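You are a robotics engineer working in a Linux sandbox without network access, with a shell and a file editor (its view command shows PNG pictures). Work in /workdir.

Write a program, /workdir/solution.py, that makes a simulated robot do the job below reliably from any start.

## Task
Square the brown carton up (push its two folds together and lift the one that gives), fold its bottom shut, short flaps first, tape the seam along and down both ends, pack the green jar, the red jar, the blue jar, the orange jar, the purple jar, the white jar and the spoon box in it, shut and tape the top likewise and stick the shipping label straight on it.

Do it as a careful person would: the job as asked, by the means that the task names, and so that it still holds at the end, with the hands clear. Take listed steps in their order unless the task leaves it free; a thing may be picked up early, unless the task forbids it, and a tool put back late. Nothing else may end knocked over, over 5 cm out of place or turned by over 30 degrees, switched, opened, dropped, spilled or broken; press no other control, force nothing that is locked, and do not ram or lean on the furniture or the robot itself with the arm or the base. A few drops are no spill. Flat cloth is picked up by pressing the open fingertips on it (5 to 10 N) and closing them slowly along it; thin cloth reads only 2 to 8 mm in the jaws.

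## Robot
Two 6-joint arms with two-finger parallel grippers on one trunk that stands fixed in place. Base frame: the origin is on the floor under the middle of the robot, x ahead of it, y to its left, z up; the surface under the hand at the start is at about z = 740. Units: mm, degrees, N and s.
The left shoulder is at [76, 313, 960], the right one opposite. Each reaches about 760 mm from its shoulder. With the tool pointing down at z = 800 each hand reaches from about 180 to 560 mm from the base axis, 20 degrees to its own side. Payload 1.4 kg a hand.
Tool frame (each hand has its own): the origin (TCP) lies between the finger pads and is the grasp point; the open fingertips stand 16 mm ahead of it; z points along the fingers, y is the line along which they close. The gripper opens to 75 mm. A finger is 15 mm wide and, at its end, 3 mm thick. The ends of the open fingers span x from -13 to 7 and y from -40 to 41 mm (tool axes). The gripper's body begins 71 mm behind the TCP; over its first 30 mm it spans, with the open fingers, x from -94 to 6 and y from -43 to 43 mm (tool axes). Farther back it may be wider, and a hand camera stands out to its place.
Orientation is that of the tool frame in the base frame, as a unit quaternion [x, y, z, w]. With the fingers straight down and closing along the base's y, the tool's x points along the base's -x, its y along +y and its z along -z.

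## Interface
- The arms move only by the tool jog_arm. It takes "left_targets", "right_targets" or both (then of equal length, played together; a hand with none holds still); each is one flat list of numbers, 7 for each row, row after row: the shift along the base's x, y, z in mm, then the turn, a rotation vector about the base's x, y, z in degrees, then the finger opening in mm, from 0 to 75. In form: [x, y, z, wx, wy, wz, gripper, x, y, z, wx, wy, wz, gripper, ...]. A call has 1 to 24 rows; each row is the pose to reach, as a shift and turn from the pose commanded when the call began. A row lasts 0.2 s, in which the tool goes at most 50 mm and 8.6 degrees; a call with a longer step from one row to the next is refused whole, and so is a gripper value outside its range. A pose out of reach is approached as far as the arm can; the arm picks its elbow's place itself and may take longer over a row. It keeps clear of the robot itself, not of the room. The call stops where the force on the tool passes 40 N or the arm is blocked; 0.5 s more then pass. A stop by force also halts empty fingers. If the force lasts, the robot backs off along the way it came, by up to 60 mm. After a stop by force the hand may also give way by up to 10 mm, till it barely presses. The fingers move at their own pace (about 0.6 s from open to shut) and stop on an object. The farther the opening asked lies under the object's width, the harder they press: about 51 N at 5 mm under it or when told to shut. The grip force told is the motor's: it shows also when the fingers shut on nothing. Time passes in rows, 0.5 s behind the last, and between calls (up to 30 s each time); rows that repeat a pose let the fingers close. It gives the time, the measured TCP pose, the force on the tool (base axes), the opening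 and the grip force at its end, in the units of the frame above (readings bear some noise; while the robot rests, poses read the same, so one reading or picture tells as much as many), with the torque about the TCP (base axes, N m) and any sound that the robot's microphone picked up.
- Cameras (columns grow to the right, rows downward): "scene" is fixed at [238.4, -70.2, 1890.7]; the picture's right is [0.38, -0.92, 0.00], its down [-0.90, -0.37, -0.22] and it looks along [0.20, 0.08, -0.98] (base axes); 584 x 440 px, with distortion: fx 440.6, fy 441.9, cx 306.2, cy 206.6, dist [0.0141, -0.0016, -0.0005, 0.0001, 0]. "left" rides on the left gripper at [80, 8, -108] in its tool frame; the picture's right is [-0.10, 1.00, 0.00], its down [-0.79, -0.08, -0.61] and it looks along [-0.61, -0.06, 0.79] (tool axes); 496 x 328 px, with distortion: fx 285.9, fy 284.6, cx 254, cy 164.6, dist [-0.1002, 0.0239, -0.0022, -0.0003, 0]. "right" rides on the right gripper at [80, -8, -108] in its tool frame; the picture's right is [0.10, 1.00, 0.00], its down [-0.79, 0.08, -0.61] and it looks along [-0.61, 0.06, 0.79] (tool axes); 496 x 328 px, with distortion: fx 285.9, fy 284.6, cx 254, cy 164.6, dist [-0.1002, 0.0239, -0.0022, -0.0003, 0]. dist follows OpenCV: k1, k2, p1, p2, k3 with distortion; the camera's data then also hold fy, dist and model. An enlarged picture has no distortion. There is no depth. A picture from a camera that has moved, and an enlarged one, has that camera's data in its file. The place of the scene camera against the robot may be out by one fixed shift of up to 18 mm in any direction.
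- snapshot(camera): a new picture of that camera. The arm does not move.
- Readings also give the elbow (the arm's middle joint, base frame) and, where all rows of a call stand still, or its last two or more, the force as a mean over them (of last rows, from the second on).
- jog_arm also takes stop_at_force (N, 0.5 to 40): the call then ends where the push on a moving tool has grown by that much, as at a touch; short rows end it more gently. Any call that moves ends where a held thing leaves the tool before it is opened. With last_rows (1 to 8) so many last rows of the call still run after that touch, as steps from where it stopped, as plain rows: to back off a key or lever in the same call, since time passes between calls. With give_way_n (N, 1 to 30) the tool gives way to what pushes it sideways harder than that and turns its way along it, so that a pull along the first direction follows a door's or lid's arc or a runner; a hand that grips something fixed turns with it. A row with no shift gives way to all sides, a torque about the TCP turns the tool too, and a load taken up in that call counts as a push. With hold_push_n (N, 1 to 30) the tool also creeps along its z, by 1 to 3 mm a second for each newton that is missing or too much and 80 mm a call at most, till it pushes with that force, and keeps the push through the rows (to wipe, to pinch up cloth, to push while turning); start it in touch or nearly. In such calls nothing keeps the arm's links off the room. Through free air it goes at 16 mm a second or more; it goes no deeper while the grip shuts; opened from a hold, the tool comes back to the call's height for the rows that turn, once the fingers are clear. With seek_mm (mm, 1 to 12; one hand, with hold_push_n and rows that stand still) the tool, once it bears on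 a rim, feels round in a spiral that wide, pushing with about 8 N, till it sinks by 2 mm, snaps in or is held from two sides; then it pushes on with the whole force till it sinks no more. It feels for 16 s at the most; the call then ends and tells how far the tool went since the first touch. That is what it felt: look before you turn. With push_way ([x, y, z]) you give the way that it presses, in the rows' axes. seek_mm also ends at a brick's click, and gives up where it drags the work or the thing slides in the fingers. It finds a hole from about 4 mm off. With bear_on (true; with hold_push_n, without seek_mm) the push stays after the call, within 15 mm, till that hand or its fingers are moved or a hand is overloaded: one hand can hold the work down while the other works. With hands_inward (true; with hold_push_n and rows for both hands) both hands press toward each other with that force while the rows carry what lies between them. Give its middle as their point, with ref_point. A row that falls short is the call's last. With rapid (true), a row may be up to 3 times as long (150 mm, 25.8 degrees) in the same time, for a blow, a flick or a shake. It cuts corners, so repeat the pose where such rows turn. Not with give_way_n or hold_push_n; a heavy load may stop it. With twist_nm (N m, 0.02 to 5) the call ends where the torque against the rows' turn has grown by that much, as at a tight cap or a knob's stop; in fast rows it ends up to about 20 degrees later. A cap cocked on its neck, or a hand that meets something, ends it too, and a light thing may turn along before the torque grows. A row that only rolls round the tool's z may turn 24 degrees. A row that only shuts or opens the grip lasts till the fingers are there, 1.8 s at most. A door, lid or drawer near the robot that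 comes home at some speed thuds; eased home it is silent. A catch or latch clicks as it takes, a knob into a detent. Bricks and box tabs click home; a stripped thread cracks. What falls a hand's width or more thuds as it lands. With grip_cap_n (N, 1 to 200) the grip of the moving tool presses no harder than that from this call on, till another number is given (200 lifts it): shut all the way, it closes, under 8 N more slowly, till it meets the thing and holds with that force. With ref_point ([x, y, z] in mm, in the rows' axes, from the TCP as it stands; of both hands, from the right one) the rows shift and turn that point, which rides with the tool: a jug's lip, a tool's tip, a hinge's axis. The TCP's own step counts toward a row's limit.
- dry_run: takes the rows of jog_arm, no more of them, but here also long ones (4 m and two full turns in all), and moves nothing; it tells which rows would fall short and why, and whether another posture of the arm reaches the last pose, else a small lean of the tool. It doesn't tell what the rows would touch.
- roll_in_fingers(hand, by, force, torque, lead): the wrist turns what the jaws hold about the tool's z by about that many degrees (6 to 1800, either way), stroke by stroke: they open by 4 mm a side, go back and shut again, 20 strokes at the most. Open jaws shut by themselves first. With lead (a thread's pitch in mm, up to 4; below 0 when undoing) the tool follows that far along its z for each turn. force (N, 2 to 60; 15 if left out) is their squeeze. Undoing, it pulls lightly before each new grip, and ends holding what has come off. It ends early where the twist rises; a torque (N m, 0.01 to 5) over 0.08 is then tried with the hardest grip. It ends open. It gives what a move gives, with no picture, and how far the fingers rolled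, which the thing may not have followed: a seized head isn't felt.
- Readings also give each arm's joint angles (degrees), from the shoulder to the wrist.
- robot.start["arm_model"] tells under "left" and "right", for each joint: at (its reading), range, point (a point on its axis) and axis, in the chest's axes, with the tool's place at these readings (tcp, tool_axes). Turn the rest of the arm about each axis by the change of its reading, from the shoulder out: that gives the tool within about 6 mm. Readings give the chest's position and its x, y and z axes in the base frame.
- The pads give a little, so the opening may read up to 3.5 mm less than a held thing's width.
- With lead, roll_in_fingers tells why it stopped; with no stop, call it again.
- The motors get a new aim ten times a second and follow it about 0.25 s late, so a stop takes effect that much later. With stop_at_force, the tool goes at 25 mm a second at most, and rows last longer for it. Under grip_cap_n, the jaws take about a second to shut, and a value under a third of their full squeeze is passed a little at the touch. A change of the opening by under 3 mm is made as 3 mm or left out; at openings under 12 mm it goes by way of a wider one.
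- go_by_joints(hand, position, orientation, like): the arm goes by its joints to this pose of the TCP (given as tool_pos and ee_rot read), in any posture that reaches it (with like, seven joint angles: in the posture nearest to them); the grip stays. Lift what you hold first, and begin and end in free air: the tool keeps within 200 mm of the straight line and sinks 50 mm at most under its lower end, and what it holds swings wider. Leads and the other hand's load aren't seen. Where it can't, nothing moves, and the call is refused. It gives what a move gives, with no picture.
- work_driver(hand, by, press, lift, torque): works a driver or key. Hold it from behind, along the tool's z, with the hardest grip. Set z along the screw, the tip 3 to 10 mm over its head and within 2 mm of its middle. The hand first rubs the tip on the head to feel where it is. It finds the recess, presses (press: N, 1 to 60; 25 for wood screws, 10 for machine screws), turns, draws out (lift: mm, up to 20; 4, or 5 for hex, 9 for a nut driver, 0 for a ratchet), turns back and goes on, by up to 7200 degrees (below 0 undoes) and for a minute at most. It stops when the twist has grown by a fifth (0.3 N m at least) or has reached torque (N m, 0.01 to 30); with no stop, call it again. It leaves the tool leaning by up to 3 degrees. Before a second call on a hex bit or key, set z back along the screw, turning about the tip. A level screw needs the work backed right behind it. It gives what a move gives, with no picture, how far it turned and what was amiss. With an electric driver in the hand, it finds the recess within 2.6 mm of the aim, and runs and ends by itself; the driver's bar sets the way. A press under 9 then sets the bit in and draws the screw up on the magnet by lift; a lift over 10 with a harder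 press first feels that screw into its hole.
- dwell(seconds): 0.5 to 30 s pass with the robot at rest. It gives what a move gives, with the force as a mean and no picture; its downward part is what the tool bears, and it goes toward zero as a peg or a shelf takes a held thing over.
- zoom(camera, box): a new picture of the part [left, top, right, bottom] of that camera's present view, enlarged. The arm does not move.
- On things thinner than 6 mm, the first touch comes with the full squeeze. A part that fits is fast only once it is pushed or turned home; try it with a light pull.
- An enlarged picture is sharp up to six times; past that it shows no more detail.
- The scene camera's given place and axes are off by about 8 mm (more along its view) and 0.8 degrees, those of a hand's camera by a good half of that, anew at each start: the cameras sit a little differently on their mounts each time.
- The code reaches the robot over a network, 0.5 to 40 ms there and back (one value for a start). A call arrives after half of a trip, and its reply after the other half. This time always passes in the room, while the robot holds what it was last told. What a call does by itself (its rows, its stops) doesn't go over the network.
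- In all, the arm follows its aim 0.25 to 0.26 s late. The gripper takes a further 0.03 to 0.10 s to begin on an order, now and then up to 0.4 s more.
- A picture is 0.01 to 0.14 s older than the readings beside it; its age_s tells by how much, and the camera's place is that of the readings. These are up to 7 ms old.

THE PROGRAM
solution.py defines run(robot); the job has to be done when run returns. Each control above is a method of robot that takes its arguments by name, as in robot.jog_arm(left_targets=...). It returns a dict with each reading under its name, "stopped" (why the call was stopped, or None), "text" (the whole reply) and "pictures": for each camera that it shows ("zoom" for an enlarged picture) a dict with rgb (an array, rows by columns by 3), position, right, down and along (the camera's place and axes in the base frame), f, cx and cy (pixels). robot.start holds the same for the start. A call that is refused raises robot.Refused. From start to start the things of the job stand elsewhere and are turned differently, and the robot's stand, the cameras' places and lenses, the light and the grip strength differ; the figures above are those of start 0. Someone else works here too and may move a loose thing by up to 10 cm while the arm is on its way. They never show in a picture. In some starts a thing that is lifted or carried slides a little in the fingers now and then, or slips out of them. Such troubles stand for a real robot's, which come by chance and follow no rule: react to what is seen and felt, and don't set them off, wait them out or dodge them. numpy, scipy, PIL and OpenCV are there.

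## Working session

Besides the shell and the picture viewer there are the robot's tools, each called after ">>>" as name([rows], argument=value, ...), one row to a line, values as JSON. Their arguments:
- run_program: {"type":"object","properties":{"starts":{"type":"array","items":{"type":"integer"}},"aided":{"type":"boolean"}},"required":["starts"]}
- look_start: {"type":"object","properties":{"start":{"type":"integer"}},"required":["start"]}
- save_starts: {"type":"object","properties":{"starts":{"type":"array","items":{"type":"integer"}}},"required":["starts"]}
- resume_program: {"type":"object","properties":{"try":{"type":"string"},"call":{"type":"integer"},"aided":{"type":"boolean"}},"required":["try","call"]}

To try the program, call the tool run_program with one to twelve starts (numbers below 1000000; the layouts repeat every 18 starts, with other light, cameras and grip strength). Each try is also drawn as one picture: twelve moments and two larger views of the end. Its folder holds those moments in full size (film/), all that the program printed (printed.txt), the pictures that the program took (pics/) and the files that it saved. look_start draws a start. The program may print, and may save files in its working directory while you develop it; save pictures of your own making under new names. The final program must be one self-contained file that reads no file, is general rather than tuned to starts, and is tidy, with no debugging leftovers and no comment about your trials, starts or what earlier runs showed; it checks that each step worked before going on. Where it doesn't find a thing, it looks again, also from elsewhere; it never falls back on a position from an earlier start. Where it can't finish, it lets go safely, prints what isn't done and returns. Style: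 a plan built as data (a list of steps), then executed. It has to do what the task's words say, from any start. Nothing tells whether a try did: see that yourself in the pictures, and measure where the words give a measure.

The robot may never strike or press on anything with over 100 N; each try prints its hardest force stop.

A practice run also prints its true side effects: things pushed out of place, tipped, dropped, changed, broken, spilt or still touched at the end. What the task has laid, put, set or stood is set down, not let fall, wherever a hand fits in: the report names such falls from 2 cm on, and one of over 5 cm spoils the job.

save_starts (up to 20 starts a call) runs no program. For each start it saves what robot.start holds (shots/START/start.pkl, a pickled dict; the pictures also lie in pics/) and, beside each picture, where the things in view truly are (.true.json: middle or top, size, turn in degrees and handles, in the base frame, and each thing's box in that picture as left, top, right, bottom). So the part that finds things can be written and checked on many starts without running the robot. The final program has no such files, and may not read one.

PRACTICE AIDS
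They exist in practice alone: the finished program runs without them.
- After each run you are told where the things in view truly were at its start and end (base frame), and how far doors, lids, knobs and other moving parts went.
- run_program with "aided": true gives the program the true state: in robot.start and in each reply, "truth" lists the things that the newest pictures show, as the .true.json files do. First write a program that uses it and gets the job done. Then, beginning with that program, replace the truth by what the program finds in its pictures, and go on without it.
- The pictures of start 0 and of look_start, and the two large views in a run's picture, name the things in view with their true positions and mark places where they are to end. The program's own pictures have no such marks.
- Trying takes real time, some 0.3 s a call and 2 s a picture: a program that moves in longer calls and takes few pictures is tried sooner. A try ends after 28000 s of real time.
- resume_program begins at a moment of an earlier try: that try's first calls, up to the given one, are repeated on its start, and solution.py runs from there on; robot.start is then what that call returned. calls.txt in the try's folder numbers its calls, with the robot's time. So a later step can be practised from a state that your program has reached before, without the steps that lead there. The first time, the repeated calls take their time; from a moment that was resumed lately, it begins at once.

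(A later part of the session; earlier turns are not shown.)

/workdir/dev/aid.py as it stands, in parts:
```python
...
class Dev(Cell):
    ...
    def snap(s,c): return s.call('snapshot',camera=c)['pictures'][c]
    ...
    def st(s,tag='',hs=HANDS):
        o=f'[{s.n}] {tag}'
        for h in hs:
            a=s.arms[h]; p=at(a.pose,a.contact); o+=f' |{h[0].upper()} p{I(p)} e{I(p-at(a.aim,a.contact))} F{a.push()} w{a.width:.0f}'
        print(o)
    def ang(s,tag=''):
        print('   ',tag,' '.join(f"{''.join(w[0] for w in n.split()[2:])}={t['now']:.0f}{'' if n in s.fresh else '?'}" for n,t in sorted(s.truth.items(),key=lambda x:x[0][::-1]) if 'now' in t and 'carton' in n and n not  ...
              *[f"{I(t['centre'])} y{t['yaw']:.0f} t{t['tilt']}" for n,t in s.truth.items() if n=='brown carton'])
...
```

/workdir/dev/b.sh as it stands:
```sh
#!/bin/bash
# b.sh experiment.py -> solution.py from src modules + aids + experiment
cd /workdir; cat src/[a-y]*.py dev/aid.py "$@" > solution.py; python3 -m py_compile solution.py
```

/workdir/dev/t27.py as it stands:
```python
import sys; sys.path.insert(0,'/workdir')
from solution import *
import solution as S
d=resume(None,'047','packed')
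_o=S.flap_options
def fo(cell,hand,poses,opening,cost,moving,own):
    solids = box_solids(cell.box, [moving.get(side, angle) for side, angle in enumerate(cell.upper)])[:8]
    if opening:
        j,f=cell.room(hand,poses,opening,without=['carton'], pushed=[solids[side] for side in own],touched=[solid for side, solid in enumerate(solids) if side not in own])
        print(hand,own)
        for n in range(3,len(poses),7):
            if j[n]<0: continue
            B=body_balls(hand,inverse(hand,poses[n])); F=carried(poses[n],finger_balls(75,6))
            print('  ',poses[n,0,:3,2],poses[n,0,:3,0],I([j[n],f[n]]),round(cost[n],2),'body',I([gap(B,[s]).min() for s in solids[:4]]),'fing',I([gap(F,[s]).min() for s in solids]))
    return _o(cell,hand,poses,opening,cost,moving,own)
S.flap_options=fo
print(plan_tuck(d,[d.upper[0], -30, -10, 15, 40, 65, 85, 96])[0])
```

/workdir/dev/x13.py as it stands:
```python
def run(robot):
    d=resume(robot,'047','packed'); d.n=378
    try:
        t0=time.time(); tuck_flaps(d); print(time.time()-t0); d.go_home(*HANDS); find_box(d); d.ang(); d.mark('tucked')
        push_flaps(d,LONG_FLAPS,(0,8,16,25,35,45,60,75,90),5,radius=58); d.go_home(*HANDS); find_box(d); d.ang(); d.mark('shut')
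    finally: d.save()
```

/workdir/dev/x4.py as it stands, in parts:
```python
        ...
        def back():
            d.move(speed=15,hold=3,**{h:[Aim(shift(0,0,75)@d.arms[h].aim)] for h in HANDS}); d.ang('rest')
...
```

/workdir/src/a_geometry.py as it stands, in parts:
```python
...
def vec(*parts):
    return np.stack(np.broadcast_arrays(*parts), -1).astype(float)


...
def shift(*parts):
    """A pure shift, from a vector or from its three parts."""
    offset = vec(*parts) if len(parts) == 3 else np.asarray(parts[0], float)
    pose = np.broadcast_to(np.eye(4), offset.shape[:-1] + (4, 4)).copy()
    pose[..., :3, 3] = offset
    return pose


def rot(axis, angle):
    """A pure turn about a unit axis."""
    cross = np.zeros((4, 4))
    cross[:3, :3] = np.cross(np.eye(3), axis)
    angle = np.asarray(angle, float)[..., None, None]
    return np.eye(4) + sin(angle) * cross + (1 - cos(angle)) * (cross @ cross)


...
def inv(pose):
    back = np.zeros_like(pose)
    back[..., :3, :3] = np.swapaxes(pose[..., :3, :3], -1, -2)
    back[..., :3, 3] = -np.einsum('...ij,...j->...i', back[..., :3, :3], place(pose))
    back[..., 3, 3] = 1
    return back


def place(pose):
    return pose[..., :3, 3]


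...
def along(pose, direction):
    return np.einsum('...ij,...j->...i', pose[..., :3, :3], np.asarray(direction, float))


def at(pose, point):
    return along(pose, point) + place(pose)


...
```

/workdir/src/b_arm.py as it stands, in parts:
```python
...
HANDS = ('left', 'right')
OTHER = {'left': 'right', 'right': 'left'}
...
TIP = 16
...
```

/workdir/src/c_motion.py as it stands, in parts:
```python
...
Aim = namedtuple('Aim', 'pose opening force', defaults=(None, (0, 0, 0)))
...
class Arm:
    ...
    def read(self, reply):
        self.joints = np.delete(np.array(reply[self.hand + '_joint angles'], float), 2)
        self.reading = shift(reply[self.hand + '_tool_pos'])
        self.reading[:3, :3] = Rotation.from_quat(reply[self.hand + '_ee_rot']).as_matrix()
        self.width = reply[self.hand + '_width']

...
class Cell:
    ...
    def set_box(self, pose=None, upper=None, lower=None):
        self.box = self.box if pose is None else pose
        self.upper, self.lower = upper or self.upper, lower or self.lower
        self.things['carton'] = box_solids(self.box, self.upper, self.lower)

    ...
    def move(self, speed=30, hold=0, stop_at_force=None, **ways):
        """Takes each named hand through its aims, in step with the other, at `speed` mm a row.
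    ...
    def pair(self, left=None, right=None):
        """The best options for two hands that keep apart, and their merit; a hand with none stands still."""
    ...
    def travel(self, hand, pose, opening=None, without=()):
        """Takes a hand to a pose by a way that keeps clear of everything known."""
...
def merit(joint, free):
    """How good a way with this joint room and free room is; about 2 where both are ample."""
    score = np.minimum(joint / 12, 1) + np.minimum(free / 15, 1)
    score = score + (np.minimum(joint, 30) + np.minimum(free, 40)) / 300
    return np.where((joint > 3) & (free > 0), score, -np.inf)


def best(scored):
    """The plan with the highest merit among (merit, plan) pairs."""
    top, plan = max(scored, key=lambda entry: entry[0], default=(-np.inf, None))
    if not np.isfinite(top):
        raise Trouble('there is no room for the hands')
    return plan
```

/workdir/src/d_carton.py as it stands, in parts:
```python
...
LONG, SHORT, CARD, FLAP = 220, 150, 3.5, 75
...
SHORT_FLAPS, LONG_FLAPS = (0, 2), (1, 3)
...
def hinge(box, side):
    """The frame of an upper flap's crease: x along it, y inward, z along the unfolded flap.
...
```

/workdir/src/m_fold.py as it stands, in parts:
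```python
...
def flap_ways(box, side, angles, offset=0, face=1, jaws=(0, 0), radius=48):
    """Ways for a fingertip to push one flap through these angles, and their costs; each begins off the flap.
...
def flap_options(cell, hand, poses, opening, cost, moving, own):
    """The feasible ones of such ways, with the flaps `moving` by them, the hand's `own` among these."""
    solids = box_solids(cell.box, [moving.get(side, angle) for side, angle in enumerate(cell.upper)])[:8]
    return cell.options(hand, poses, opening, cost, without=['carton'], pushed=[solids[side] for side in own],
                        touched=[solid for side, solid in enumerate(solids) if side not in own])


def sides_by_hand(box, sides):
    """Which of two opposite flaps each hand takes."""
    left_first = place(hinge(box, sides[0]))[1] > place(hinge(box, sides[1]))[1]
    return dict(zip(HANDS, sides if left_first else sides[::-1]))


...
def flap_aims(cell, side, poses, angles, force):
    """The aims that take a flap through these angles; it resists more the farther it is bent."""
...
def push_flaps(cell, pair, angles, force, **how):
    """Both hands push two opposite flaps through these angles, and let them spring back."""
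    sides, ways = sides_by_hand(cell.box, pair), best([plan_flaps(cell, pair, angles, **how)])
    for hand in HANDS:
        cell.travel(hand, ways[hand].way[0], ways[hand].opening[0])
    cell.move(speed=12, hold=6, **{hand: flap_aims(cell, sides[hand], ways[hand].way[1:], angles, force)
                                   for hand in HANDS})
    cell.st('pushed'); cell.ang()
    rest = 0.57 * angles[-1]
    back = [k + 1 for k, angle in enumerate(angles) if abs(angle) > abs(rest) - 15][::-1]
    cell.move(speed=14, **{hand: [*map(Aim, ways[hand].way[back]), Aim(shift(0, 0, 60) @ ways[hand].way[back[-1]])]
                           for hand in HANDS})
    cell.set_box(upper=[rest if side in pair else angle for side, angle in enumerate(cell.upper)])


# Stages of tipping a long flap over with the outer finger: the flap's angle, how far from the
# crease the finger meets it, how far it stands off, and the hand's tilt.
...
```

View /workdir/pics/m.png

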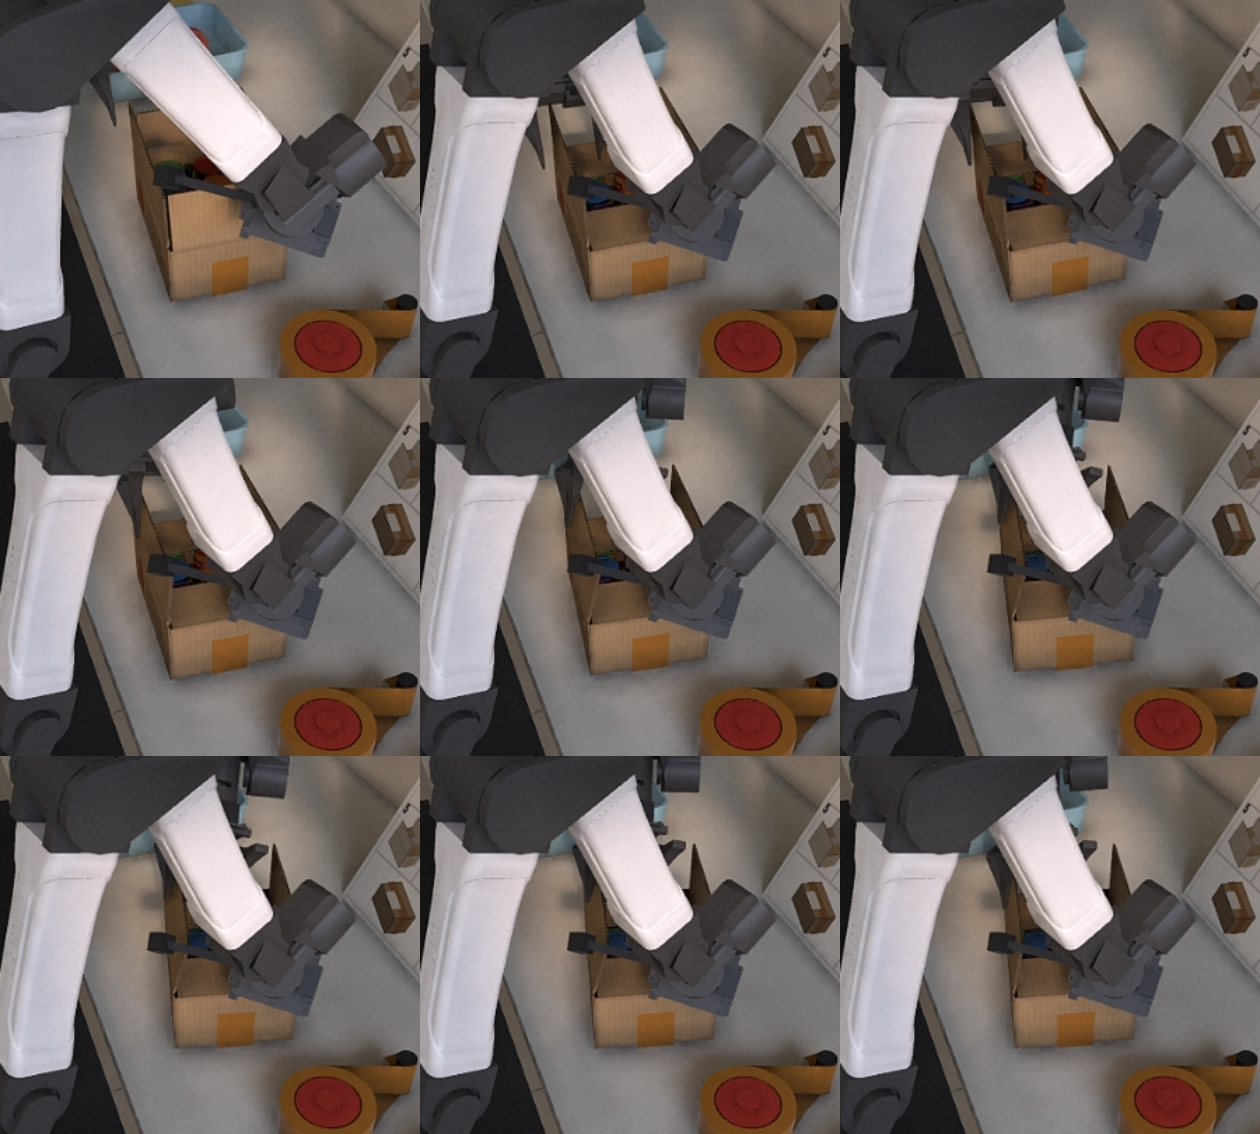

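```bash
cd /workdir; python3 - <<'E'
s=open('src/m_fold.py').read()
i=s.index("# Stages of tipping")
s=s[:i]+'''# Stages of tipping a long flap over with the outer finger, which presses down on its edge so that
# the box does not slide: the flap's angle, the hand's tilt and opening, and the downward force.
TIPPING = ((0, 45, 75, 2), (10, 45, 75, 3), (20, 45, 71, 5), (32, 45, 63, 7), (45, 45, 48, 10), (55, 28, 48, 10),
           (70, 12, 48, 9), (90, 0, 48, 9))


def plan_tuck(cell, angles):
    """Ways for both hands to fold the short flaps, one of them astride a long flap that it then tips over."""
    sides, plans = sides_by_hand(cell.box, SHORT_FLAPS), []
    angle, tilt, opening, _ = np.array(TIPPING, float).T
    up_the_pad = 30 * (angle < 45)
    folding = np.array([angles[0], *angles] + [90] * len(angle))
    for hand, long in itertools.product(HANDS, LONG_FLAPS):
        own, other = sides[hand], sides[OTHER[hand]]
        moving = {own: folding, other: folding, long: np.r_[np.zeros(len(angles) + 1), angle]}
        crease = hinge(cell.box, long)
        toward = np.sign(at(inv(hinge(cell.box, own)), place(crease))[0])
        poses, cost = flap_ways(cell.box, own, angles, 46 * toward, jaws=(75 * toward, 0), radius=56)
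        down = inv(crease) @ poses[:, -1:]
        tips = at(down, (1, 0, TIP))
        tipping = (crease @ shift(at(rot(X, -angle), vec(tips[..., 0], -CARD, 45 + up_the_pad))) @ rot(X, -tilt)
                   @ shift(0, opening / 2, -up_the_pad) @ shift(-tips) @ down)
        astride = flap_options(cell, hand, np.concatenate([poses, tipping], 1), np.r_[[75] * poses.shape[1], opening],
                               cost + 9 * np.abs(down[:, 0, 2, 1]), moving, [own, *LONG_FLAPS])
        poses, cost = flap_ways(cell.box, other, angles, 30 * toward, radius=40)
        holding = flap_options(cell, OTHER[hand], poses[:, np.minimum(range(len(folding)), len(angles))], 0,
                               cost, moving, [other])
        score, ways = cell.pair(**{hand: astride, OTHER[hand]: holding})
        plans.append((score, (hand, long, ways)))
    return max(plans, key=lambda plan: plan[0])


def tuck_flaps(cell):
    """Folds the short flaps over the goods and traps them under one long flap."""
    angles = [cell.upper[0], -30, -10, 15, 40, 65, 85, 96]
    astride, long, ways = best([plan_tuck(cell, angles)])
    print(astride, long, [(ways[h].merit.round(2), ways[h].way[0][:3, 2], ways[h].way[0][:3, 0]) for h in HANDS])
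    for hand in HANDS:
        cell.travel(hand, ways[hand].way[0], ways[hand].opening[0])
    aims = {hand: flap_aims(cell, side, ways[hand].way[1:], angles, 3.5)
            for hand, side in sides_by_hand(cell.box, SHORT_FLAPS).items()}
    cell.move(speed=12, hold=1, **aims); cell.st(); cell.snap('scene'); cell.ang()
    tipping = [Aim(pose, opening, along(hinge(cell.box, long), (0, 2.5 * (0 < angle < 50), -force)))
               for pose, (angle, _, opening, force) in zip(ways[astride].way[-len(TIPPING):], TIPPING)]
    for aim in tipping:
        cell.move(speed=10, hold=1, **{astride: aim}); cell.st(); cell.snap('scene'); cell.ang()
    cell.move(speed=14, **{hand: [Aim(None), Aim(shift(0, 0, 85) @ ways[hand].way[-1])] for hand in HANDS})
    cell.set_box(upper=[90 if side in SHORT_FLAPS else 51 * (side == long) for side in range(4)])
'''
s=s.replace('''    cell.move(speed=12, hold=6, **{hand: flap_aims(cell, sides[hand], ways[hand].way[1:], angles, force)
                                   for hand in HANDS})
''','''    aims = {hand: flap_aims(cell, sides[hand], ways[hand].way[1:], angles, force) for hand in HANDS}
    for hand in HANDS:
        if cell.upper[sides[hand]] > cell.upper[sides[OTHER[hand]]] + 30:
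            cell.move(speed=14, **{hand: [*aims.pop(hand), Aim(None, None, -16 * Z)]}); cell.st('anchor'); cell.snap('scene'); cell.ang()
    cell.move(speed=12, hold=6, **aims)
''')
s=s.replace('''"""Both hands push two opposite flaps through these angles, and let them spring back."""''','''"""Both hands push two opposite flaps through these angles, and let them spring back.

    A flap that is well ahead of the other goes first and is held down, to keep the box in place.
    """''')
open('src/m_fold.py','w').write(s)
E
dev/b.sh dev/x13.py && timeout 500 python3 dev/fake.py 6 2>&1 | grep -v '^\[\|lw=' | tail -20
```

```text
Traceback (most recent call last):
  File "/workdir/dev/fake.py", line 27, in <module>
    S.run(Fake(int(sys.argv[1]) if len(sys.argv)>1 else 6))
    ~~~~~^^^^^^^^^^^^^^^^^^^^^^^^^^^^^^^^^^^^^^^^^^^^^^^^^^
  File "/workdir/solution.py", line 1341, in run
    t0=time.time(); tuck_flaps(d); print(time.time()-t0); d.go_home(*HANDS); find_box(d); d.ang(); d.mark('tucked')
                    ~~~~~~~~~~^^^
  File "/workdir/solution.py", line 954, in tuck_flaps
    astride, long, ways = best([plan_tuck(cell, angles)])
                          ~~~~^^^^^^^^^^^^^^^^^^^^^^^^^^^
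  File "/workdir/solution.py", line 611, in best
    raise Trouble('there is no room for the hands')
solution.Trouble: there is no room for the hands
```

>>> resume_program(try="047_start6", call=378, aided=true)

```text
start 6: the program crashed; ended at 694 s after 0 calls; force stops 0; side effects: none; picture: runs/049_start6/film.png
truly, at the start (base frame, mm): brown carton middle [373.0, 5.0, 742.0], turned -90.0 degrees; green jar middle [244.0, 161.0, 768.0], turned 162.0 degrees; brown carton inside top [333.0, 5.0, 818.0], turned -90.0 degrees; red jar middle [242.0, 236.0, 768.0], turned 97.0 degrees; blue jar middle [449.0, 180.0, 768.0], turned 134.0 degrees; orange jar middle [317.0, 239.0, 768.0], turned -89.0 degrees; purple jar middle [575.0, 93.0, 768.0], turned -171.0 degrees; white jar middle [446.0, 279.0, 768.0], turned -28.0 degrees; spoon box middle [600.0, 204.0, 756.0], turned 100.0 degrees; shipping label middle [483.0, -465.0, 815.0], turned -90.0 degrees; brown carton front bottom flap middle [289.0, 5.0, 742.0], turned to 0.0 degrees (shut 90.0, open 0.0); brown carton left bottom flap middle [293.0, 40.0, 748.0], turned to 0.0 degrees (shut 90.0, open 0.0); brown carton back bottom flap middle [289.0, -145.0, 751.0], turned to 0.0 degrees (shut 90.0, open 0.0); brown carton left wall middle [373.0, 40.0, 748.0], turned to 2.0 degrees (shut 90.0, open 0.0); brown carton back wall middle [373.0, -145.0, 751.0], turned to 178.0 degrees (shut 90.0, open 0.0); brown carton right bottom flap middle [293.0, -180.0, 744.0], turned to -0.0 degrees (shut 90.0, open 0.0)
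truly, at the end (base frame, mm): brown carton middle [428.0, -18.0, 787.0], turned -95.0 degrees; green jar middle [326.0, 77.0, 775.0], turned 151.0 degrees; brown carton inside top [352.0, -11.0, 748.0], turned -95.0 degrees; red jar middle [386.0, 68.0, 775.0], turned -49.0 degrees; blue jar middle [318.0, 26.0, 775.0], turned -5.0 degrees; orange jar middle [381.0, 21.0, 775.0], turned 131.0 degrees; purple jar middle [317.0, -21.0, 771.0], turned 149.0 degrees; white jar middle [378.0, -27.0, 773.0], turned -93.0 degrees; spoon box middle [346.0, -84.0, 763.0], turned -6.0 degrees; shipping label middle [483.0, -465.0, 815.0], turned -90.0 degrees; brown carton right top flap middle [340.0, -152.0, 854.0], turned to -49.8 degrees (shut 90.0, open 0.0); red tape gun middle [375.0, -319.0, 769.0], turned 42.0 degrees; brown carton left top flap middle [363.0, 130.0, 853.0], turned to -50.7 degrees (shut 90.0, open 0.0); red baby shorts middle [434.0, 470.0, 768.0], its own corners (two of the hem, then the upper outer ends) [[416.0, 415.0, 745.0], [380.0, 486.0, 745.0], [438.0, 509.0, 745.0], [470.0, 514.0, 746.0]], the middle of its top edge [425.0, 547.0, 773.0], 33% lying open; laundry basket middle [438.0, 475.0, 772.0], turned -90.0 degrees; label feeder middle [509.0, -465.0, 777.0], turned -90.0 degrees
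truly, parts that move: brown carton front bottom flap turns from 90 (shut) to 0 (open) degrees: 0 at the start, 0 to 0 on the way, 0 at the end; brown carton left bottom flap turns from 90 (shut) to 0 (open) degrees: 0 at the start, 0 to 0 on the way, 0 at the end; brown carton back bottom flap turns from 90 (shut) to 0 (open) degrees: 0 at the start, 0 to 0 on the way, 0 at the end; brown carton left wall turns from 90 (shut) to 0 (open) degrees: 2 at the start, 2 to 2 on the way, 2 at the end; brown carton back wall turns from 90 (shut) to 0 (open) degrees: 178 at the start, 178 to 178 on the way, 178 at the end; brown carton right bottom flap turns from 90 (shut) to 0 (open) degrees: -0 at the start, -0 to -0 on the way, -0 at the end; brown carton right top flap turns from 90 (shut) to 0 (open) degrees: -49.8 at the start, -49.8 to -49.8 on the way, -49.8 at the end; brown carton left top flap turns from 90 (shut) to 0 (open) degrees: -50.7 at the start, -50.7 to -50.7 on the way, -50.7 at the end
Traceback (most recent call last):
  File "solution.py", line 1341, in run
    t0=time.time(); tuck_flaps(d); print(time.time()-t0); d.go_home(*HANDS); find_box(d); d.ang(); d.mark('tucked')
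                    ~~~~~~~~~~^^^
  File "solution.py", line 954, in tuck_flaps
    astride, long, ways = best([plan_tuck(cell, angles)])
                          ~~~~^^^^^^^^^^^^^^^^^^^^^^^^^^^
  File "solution.py", line 611, in best
    raise Trouble('there is no room for the hands')
<run_path>.Trouble: there is no room for the hands
```

```bash
cd /workdir; sed -i 's/    if opening:/    if np.any(opening):/; s/if j\[n\]<0: continue/if j[n]<-15: continue/; s/finger_balls(75,6)/finger_balls(opening,6)/; s/round(cost\[n\],2),/round(cost[n],2),I(joint_room(cell.arms[hand].joints_for(poses[n]))[[0,8,9,12,13,16]]),/' dev/t27.py; python3 dev/t27.py | cut -c1-190
```

```text
left [0, 1, 3]
   [-0.  -0.3 -1. ] [-0.1 -1.   0.3] [-8 -99] 0.42 [21 -8 3 -3 -4 -1] body [43 -6 112 -4] fing [3 -0 94 19 15 32 169 38]
   [-0.  -0.5 -0.9] [-0.1 -0.9  0.5] [-3 -99] 0.33 [30 -3 9 8 7 3] body [34 -8 134 6] fing [-1 -0 102 23 4 30 177 38]
   [-0.1 -0.7 -0.7] [-0.1 -0.7  0.7] [-0 -99] 0.56 [33 -0 8 10 11 6] body [29 6 147 23] fing [-8 -3 106 29 -7 28 181 40]
   [-0.  -0.5 -0.9] [ 0.1  0.9 -0.5] [-2 -99] 0.91 [32 44 7 -1 -2 46] body [37 -3 91 -10] fing [-0 -0 71 -6 35 36 133 38]
   [-0.1 -0.7 -0.7] [ 0.1  0.7 -0.7] [12 -7] 0.59 [33 34 20 13 12 47] body [29 -3 115 -7] fing [-3 -0 87 -10 22 36 159 38]
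left [0, 1, 3]
   [ 0.   0.3 -1. ] [0.1 1.  0.3] [-6 -99] 1.87 [33 -0 38 41 42 16] body [-14 -1 29 -9] fing [-13 19 13 -0 -10 38 60 29]
   [ 0.  0. -1.] [0.1 1.  0. ] [14 -14] 1.82 [37 19 47 50 51 31] body [-14 -2 49 3] fing [-12 16 30 -0 16 39 81 33]
   [-0.  -0.3 -1. ] [ 0.1  1.  -0.3] [26 -10] 1.89 [39 27 46 40 38 38] body [-10 -10 67 3] fing [-10 3 49 -0 45 38 106 35]
   [-0.  -0.5 -0.9] [ 0.1  0.9 -0.5] [28 -10] 0.91 [38 33 37 30 28 44] body [37 -10 91 -3] fing [-0 -6 71 0 35 38 133 36]
   [-0.1 -0.7 -0.7] [ 0.1  0.7 -0.7] [22 -7] 0.59 [33 38 32 24 22 47] body [29 -7 115 -3] fing [-3 -10 87 -0 22 38 159 36]
   [ 0.  0. -1.] [-0.1 -1.   0. ] [-10 -99] 0.6 [17 -1 -3 -7 -8 -6] body [32 -2 93 3] fing [1 16 85 -0 27 39 160 34]
   [-0.  -0.3 -1. ] [-0.1 -1.   0.3] [-1 -99] 0.42 [22 4 5 3 2 -0] body [43 -1 112 -6] fing [3 19 94 -0 15 38 169 32]
   [-0.  -0.5 -0.9] [-0.1 -0.9  0.5] [4 -8] 0.33 [28 8 10 9 8 4] body [34 6 134 -8] fing [-1 23 102 -0 4 38 177 30]
   [-0.1 -0.7 -0.7] [-0.1 -0.7  0.7] [6 -21] 0.56 [34 10 13 12 12 6] body [29 23 147 6] fing [-8 29 106 -3 -7 40 181 28]
right [2, 1, 3]
   [ 0.   0.3 -1. ] [-0.1 -1.  -0.3] [-2 -99] 1.89 [20 51 6 -1 -2 43] body [67 3 -10 -10] fing [49 -0 -10 3 106 35 45 38]
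   [ 0.   0.5 -0.9] [-0.1 -0.9 -0.5] [12 -10] 0.91 [22 38 20 13 12 50] body [91 -3 37 -10] fing [71 0 -0 -6 133 36 35 38]
   [ 0.1  0.7 -0.7] [-0.1 -0.7 -0.7] [20 -7] 0.59 [20 26 27 27 27 42] body [115 -3 29 -7] fing [87 -0 -3 -10 159 36 22 38]
   [ 0.   0.5 -0.9] [0.1 0.9 0.5] [-12 -99] 0.33 [20 -12 4 7 8 -2] body [134 -8 34 6] fing [102 -0 -1 23 177 30 4 38]
   [ 0.1  0.7 -0.7] [0.1 0.7 0.7] [-10 -99] 0.56 [20 -10 0 4 5 -1] body [147 6 29 23] fing [106 -3 -8 29 181 28 -7 40]
right [2, 1, 3]
   [ 0.   0.3 -1. ] [0.1 1.  0.3] [-6 -99] 0.42 [22 2 2 -2 -3 -5] body [112 -1 43 -6] fing [94 19 3 -0 169 38 15 32]
   [ 0.   0.5 -0.9] [0.1 0.9 0.5] [-1 -99] 0.33 [27 5 9 6 5 -1] body [134 6 34 -8] fing [102 23 -1 -0 177 38 4 30]
   [ 0.1  0.7 -0.7] [0.1 0.7 0.7] [1 -21] 0.56 [34 6 12 10 9 1] body [147 23 29 6] fing [106 29 -8 -3 181 40 -7 28]
   [-0.  -0.3 -1. ] [-0.1 -1.   0.3] [4 -31] 1.87 [39 8 38 40 41 18] body [29 -1 -14 -9] fing [13 19 -13 -0 60 38 -10 29]
   [ 0.  0. -1.] [-0.1 -1.   0. ] [20 -14] 1.82 [44 25 48 50 50 34] body [49 -2 -14 3] fing [30 16 -12 -0 81 39 16 33]
   [ 0.   0.3 -1. ] [-0.1 -1.  -0.3] [32 -16] 1.89 [40 33 43 38 37 42] body [67 -10 -10 3] fing [49 3 -10 0 106 38 45 35]
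   [ 0.   0.5 -0.9] [-0.1 -0.9 -0.5] [24 -10] 0.91 [40 39 32 26 24 48] body [91 -10 37 -3] fing [71 -6 -0 -0 133 38 35 36]
   [ 0.1  0.7 -0.7] [-0.1 -0.7 -0.7] [16 -7] 0.59 [35 45 25 18 16 45] body [115 -7 29 -3] fing [87 -10 -3 -0 159 38 22 36]
-inf
```

```bash
cd /workdir; python3 - <<'E'
s=open('src/m_fold.py').read()
s=s.replace("jaws=(75 * toward, 0), radius=56)","jaws=(75 * toward, 0), radius=48)")
s=s.replace("moving = {own: folding, other: folding, long: np.r_[np.zeros(len(angles) + 1), angle]}","moving = {own: folding, other: folding, long: np.r_[np.zeros(len(angles) + 1), angle], 4 - long: -12}")
open('src/m_fold.py','w').write(s)
E
dev/b.sh dev/x13.py; python3 dev/t27.py | cut -c1-190 | grep -v " -99" 
```

```text
left [0, 1, 3]
   [-0.1 -0.7 -0.7] [-0.1 -0.7  0.7] [2 -8] 0.56 [32 2 10 12 12 7] body [33 13 155 35] fing [-8 -3 114 37 -3 28 189 40]
   [-0.1 -0.7 -0.7] [ 0.1  0.7 -0.7] [10 2] 0.79 [31 33 19 12 10 47] body [32 2 121 2] fing [-2 -0 95 4 19 36 166 38]
left [0, 1, 3]
   [ 0.  0. -1.] [0.1 1.  0. ] [16 -14] 1.82 [37 20 48 51 50 32] body [-14 11 49 3] fing [-12 24 32 -0 8 39 88 34]
   [-0.  -0.3 -1. ] [ 0.1  1.  -0.3] [27 -12] 1.89 [39 28 45 38 37 39] body [-12 3 70 3] fing [-10 14 53 -0 37 38 113 36]
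   [-0.  -0.5 -0.9] [ 0.1  0.9 -0.5] [27 -3] 1.88 [33 33 36 29 27 44] body [13 2 95 -3] fing [-7 7 76 -0 30 38 140 36]
   [-0.1 -0.7 -0.7] [ 0.1  0.7 -0.7] [21 2] 0.79 [33 38 31 23 21 47] body [32 2 121 2] fing [-2 4 95 -0 19 38 166 36]
   [-0.  -0.5 -0.9] [-0.1 -0.9  0.5] [5 -3] 0.41 [27 9 11 10 9 6] body [38 18 139 -3] fing [-1 31 110 -0 4 38 185 30]
   [-0.1 -0.7 -0.7] [-0.1 -0.7  0.7] [8 -8] 0.56 [33 11 14 13 13 8] body [33 35 155 13] fing [-8 37 114 -3 -3 40 189 28]
right [2, 1, 3]
   [ 0.   0.5 -0.9] [-0.1 -0.9 -0.5] [11 -3] 1.88 [16 37 19 13 11 50] body [95 -3 13 2] fing [76 -0 -7 7 140 36 30 38]
   [ 0.1  0.7 -0.7] [-0.1 -0.7 -0.7] [18 2] 0.79 [18 25 27 28 27 41] body [121 2 32 2] fing [95 -0 -2 4 166 36 19 38]
right [2, 1, 3]
   [ 0.   0.5 -0.9] [0.1 0.9 0.5] [1 -3] 0.41 [27 6 9 7 6 1] body [139 18 38 -3] fing [110 31 -1 -0 185 38 4 30]
   [ 0.1  0.7 -0.7] [0.1 0.7 0.7] [2 -8] 0.56 [32 8 13 11 11 2] body [155 35 33 13] fing [114 37 -8 -3 189 40 -3 28]
   [-0.  -0.3 -1. ] [-0.1 -1.   0.3] [7 -32] 1.87 [39 10 39 41 42 19] body [29 12 -14 -9] fing [13 26 -11 -0 67 38 -11 29]
   [ 0.  0. -1.] [-0.1 -1.   0. ] [22 -14] 1.82 [44 26 49 51 50 35] body [49 11 -14 3] fing [32 24 -12 0 88 39 8 34]
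   [ 0.   0.3 -1. ] [-0.1 -1.  -0.3] [33 -12] 1.89 [42 34 41 36 35 43] body [70 3 -12 3] fing [53 14 -10 -0 113 38 37 36]
   [ 0.   0.5 -0.9] [-0.1 -0.9 -0.5] [23 -18] 1.88 [34 40 30 25 23 49] body [95 2 13 -3] fing [76 7 -7 -0 140 38 30 36]
   [ 0.1  0.7 -0.7] [-0.1 -0.7 -0.7] [15 2] 0.79 [35 45 24 17 15 44] body [121 2 32 2] fing [95 4 -2 -0 166 38 19 36]
2.0857822949751927
```

>>> resume_program(try="047_start6", call=378, aided=true)

```text
start 6: the program crashed; ended at 753 s after 29 calls; force stops 1, the hardest at 50 N; side effects: carton back top is still touched; carton front top is still touched; picture: runs/050_start6/film.png
truly, at the start (base frame, mm): brown carton middle [373.0, 5.0, 742.0], turned -90.0 degrees; green jar middle [244.0, 161.0, 768.0], turned 162.0 degrees; brown carton inside top [333.0, 5.0, 818.0], turned -90.0 degrees; red jar middle [242.0, 236.0, 768.0], turned 97.0 degrees; blue jar middle [449.0, 180.0, 768.0], turned 134.0 degrees; orange jar middle [317.0, 239.0, 768.0], turned -89.0 degrees; purple jar middle [575.0, 93.0, 768.0], turned -171.0 degrees; white jar middle [446.0, 279.0, 768.0], turned -28.0 degrees; spoon box middle [600.0, 204.0, 756.0], turned 100.0 degrees; shipping label middle [483.0, -465.0, 815.0], turned -90.0 degrees; brown carton front bottom flap middle [289.0, 5.0, 742.0], turned to 0.0 degrees (shut 90.0, open 0.0); brown carton left bottom flap middle [293.0, 40.0, 748.0], turned to 0.0 degrees (shut 90.0, open 0.0); brown carton back bottom flap middle [289.0, -145.0, 751.0], turned to 0.0 degrees (shut 90.0, open 0.0); brown carton left wall middle [373.0, 40.0, 748.0], turned to 2.0 degrees (shut 90.0, open 0.0); brown carton back wall middle [373.0, -145.0, 751.0], turned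 to 178.0 degrees (shut 90.0, open 0.0); brown carton right bottom flap middle [293.0, -180.0, 744.0], turned to -0.0 degrees (shut 90.0, open 0.0)
truly, at the end (base frame, mm): brown carton middle [379.0, -27.0, 787.0], turned -111.0 degrees; green jar middle [306.0, 91.0, 775.0], turned 135.0 degrees; red jar middle [362.0, 67.0, 775.0], turned -64.0 degrees; blue jar middle [285.0, 44.0, 775.0], turned -20.0 degrees; orange jar middle [345.0, 23.0, 775.0], turned 116.0 degrees; purple jar middle [271.0, -1.0, 771.0], turned 132.0 degrees; white jar middle [328.0, -22.0, 773.0], turned -110.0 degrees; spoon box middle [282.0, -69.0, 763.0], turned -21.0 degrees; shipping label middle [483.0, -465.0, 815.0], turned -90.0 degrees; brown carton front top flap middle [371.0, -24.0, 870.0], turned to 13.2 degrees (shut 90.0, open 0.0); brown carton back top flap middle [239.0, 24.0, 871.0], turned to 6.5 degrees (shut 90.0, open 0.0); brown carton back wall middle [235.0, 25.0, 787.0], turned to 91.0 degrees (shut 90.0, open 0.0); brown carton back bottom flap middle [270.0, 12.0, 742.0], turned to 90.0 degrees (shut 90.0, open 0.0); brown carton left top flap middle [333.0, 68.0, 835.0], turned to 81.8 degrees (shut 90.0, open 0.0); brown carton right top flap middle [280.0, -71.0, 840.0], turned to 74.0 degrees (shut 90.0, open 0.0); brown carton front bottom flap middle [344.0, -13.0, 742.0], turned to 90.0 degrees (shut 90.0, open 0.0)
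truly, parts that move: brown carton front bottom flap turns from 90 (shut) to 0 (open) degrees: 0 at the start, 0 to 90 on the way, 90 at the end; brown carton left bottom flap turns from 90 (shut) to 0 (open) degrees: 0 at the start, 0 to 89.8 on the way, 89.7 at the end; brown carton back bottom flap turns from 90 (shut) to 0 (open) degrees: 0 at the start, 0 to 90 on the way, 90 at the end; brown carton left wall turns from 90 (shut) to 0 (open) degrees: 2 at the start, 2 to 89.6 on the way, 89 at the end; brown carton back wall turns from 90 (shut) to 0 (open) degrees: 178 at the start, 90.4 to 178 on the way, 91 at the end; brown carton right bottom flap turns from 90 (shut) to 0 (open) degrees: -0 at the start, -0 to 89.7 on the way, 89.7 at the end; brown carton right top flap turns from 90 (shut) to 0 (open) degrees: -49.8 at the start, -75.1 to 91.3 on the way, 74 at the end; brown carton left top flap turns from 90 (shut) to 0 (open) degrees: -50.7 at the start, -50.9 to 89 on the way, 81.8 at the end
w=90 bbf=90? lbf=90? rbf=90? fbf=90? ltf=89 rtf=86 ftf=20 [419 -19 787] y-95 t90
[391]  |L p[328 62 833] e[-0 1 -1] F[-0.4 -0.5 -4.3] w0 |R p[378 -77 852] e[4 -3 -0] F[-6.6 -1.8 -7.9] w47
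     lw=89 rw=89 bbf=90? lbf=90? rbf=90? fbf=90? btf=-2 ltf=89 rtf=83 ftf=30 [419 -18 787] y-96 t90
[393]  |L p[328 62 833] e[-0 1 -1] F[-0.4 -0.5 -4.3] w0 |R p[369 -80 849] e[5 -7 -3] F[-9.8 -6.9  1.4] w47
     lw=89 rw=89 bbf=90? lbf=90? rbf=90? fbf=90? ltf=89 rtf=84 ftf=33 [418 -19 787] y-96 t90
[395]  |L p[328 62 833] e[-0 1 -1] F[-0.4 -0.5 -4.3] w0 |R p[374 -81 849] e[18 -8 -0] F[-8.4 -4.4  1.5] w47
     lw=89 rw=89 bbf=90? lbf=90? rbf=90? fbf=90? ltf=89 rtf=82 ftf=27 [418 -19 787] y-96 t90
[397]  |L p[328 62 833] e[-1 1 -1] F[-0.4 -0.5 -4.3] w0 |R p[381 -79 839] e[29 -7 1] F[-6.9 -1.6 -2. ] w47
     lw=89 rw=89 bbf=90? lbf=90? rbf=90? fbf=90? ltf=89 rtf=86 ftf=22 [418 -19 787] y-96 t90
58.96997356414795
   box off [-27 6 0] -8.0 90
     lw=89? rw=89 bbf=90? lbf=90? rbf=90? fbf=90? ltf=82 rtf=74 ftf=13? [399 -23 787] y-103 t90
[mark tucked: call 402 t=732]
[405] anchor |L p[227 17 892] e[-2 2 -1] F[ 2.3 -1.1 -2. ] w0 |R p[373 -15 835] e[32 -6 -7] F[-5.4  0.1 -8.5] w0
     lw=89 rw=89? bbf=90? lbf=90? rbf=90? fbf=90 btf=5 ltf=82 rtf=74 ftf=14 [373 -22 787] y-108 t90
[407] ['stopped in row 14 (left hand): the force on the tool passed its limit at 50 N (the readings are from after the stop); the commanded pose is now the me']
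Traceback (most recent call last):
  File "solution.py", line 1342, in run
    push_flaps(d,LONG_FLAPS,(0,8,16,25,35,45,60,75,90),5,radius=58); d.go_home(*HANDS); find_box(d); d.ang(); d.mark('shut')
    ~~~~~~~~~~^^^^^^^^^^^^^^^^^^^^^^^^^^^^^^^^^^^^^^^^^^^^^^^^^^^^^
  File "solution.py", line 910, in push_flaps
    cell.move(speed=12, hold=6, **aims)
    ~~~~~~~~~^^^^^^^^^^^^^^^^^^^^^^^^^^
  File "solution.py", line 433, in move
    return self.play(rows + rows[-1:] * hold, stop_at_force)
           ~~~~~~~~~^^^^^^^^^^^^^^^^^^^^^^^^^^^^^^^^^^^^^^^^
  File "solution.py", line 464, in play
    raise Trouble(reply['stopped'] or 'an arm fell short of its aim')
<run_path>.Trouble: stopped in row 14 (left hand): the force on the tool passed its limit at 50 N (the readings are from after the stop); the commanded pose is now the measured one
```

```bash
cd /workdir; head -20 runs/050_start6/printed.txt | sed 's/bbf.*fbf=90.//' | cut -c1-200; cd runs/050_start6/pics; python3 - <<'E'
import cv2,glob,numpy as np
fs=sorted(glob.glob('*_scene.png'))[:9]
ims=[cv2.resize(cv2.imread(f)[90:300,190:440],None,fx=1.6,fy=1.6) for f in fs]
cv2.imwrite('/workdir/pics/m.png',np.vstack([np.hstack(ims[i:i+3]) for i in (0,3,6)]))
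E
```

```text
right 3 [(np.float64(1.7), array([ 0.2, -0.7, -0.7]), array([-0.9, -0.4,  0.2])), (np.float64(0.39), array([ 0.1,  0.7, -0.7]), array([-0.1, -0.7, -0.7]))]
[381]  |L p[329 62 833] e[0 1 -1] F[-0.3 -2.8 -5.6] w0 |R p[427 -81 832] e[-2 -2 -3] F[ 0.5 -0.2 -2.6] w75
     lw=90 rw=90?  ltf=89 rtf=91 [425 -14 787] y-93 t90
[383]  |L p[329 62 833] e[0 1 -1] F[-0.5 -0.4 -4. ] w0 |R p[417 -77 859] e[-2 1 -3] F[-3.7 -4.   1.6] w75
     lw=90 rw=90?  ltf=89 rtf=91 ftf=2 [425 -14 787] y-93 t90
[385]  |L p[329 62 833] e[0 1 -1] F[-0.5 -0.5 -4.1] w0 |R p[406 -76 860] e[0 1 -2] F[-9.9 -5.7  2.5] w75
     lw=90 rw=90?  ltf=89 rtf=91 ftf=8 [425 -15 787] y-93 t90
[387]  |L p[328 62 834] e[-0 1 -1] F[-0.5 -0.5 -4.1] w0 |R p[396 -77 860] e[2 -1 -1] F[-9.  -4.2 -0.6] w71
     lw=90 rw=90  ltf=89 rtf=89 ftf=13 [423 -17 787] y-94 t90
[389]  |L p[328 62 833] e[-0 1 -1] F[-0.4 -0.5 -4.3] w0 |R p[387 -78 857] e[4 -3 -0] F[-9.8 -4.1 -2.5] w62
     lw=90 rw=90  ltf=89 rtf=86 ftf=20 [419 -19 787] y-95 t90
[391]  |L p[328 62 833] e[-0 1 -1] F[-0.4 -0.5 -4.3] w0 |R p[378 -77 852] e[4 -3 -0] F[-6.6 -1.8 -7.9] w47
     lw=89 rw=89  btf=-2 ltf=89 rtf=83 ftf=30 [419 -18 787] y-96 t90
[393]  |L p[328 62 833] e[-0 1 -1] F[-0.4 -0.5 -4.3] w0 |R p[369 -80 849] e[5 -7 -3] F[-9.8 -6.9  1.4] w47
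     lw=89 rw=89  ltf=89 rtf=84 ftf=33 [418 -19 787] y-96 t90
[395]  |L p[328 62 833] e[-0 1 -1] F[-0.4 -0.5 -4.3] w0 |R p[374 -81 849] e[18 -8 -0] F[-8.4 -4.4  1.5] w47
     lw=89 rw=89  ltf=89 rtf=82 ftf=27 [418 -19 787] y-96 t90
[397]  |L p[328 62 833] e[-1 1 -1] F[-0.4 -0.5 -4.3] w0 |R p[381 -79 839] e[29 -7 1] F[-6.9 -1.6 -2. ] w47
     lw=89 rw=89  ltf=89 rtf=86 ftf=22 [418 -19 787] y-96 t90
58.96997356414795
```

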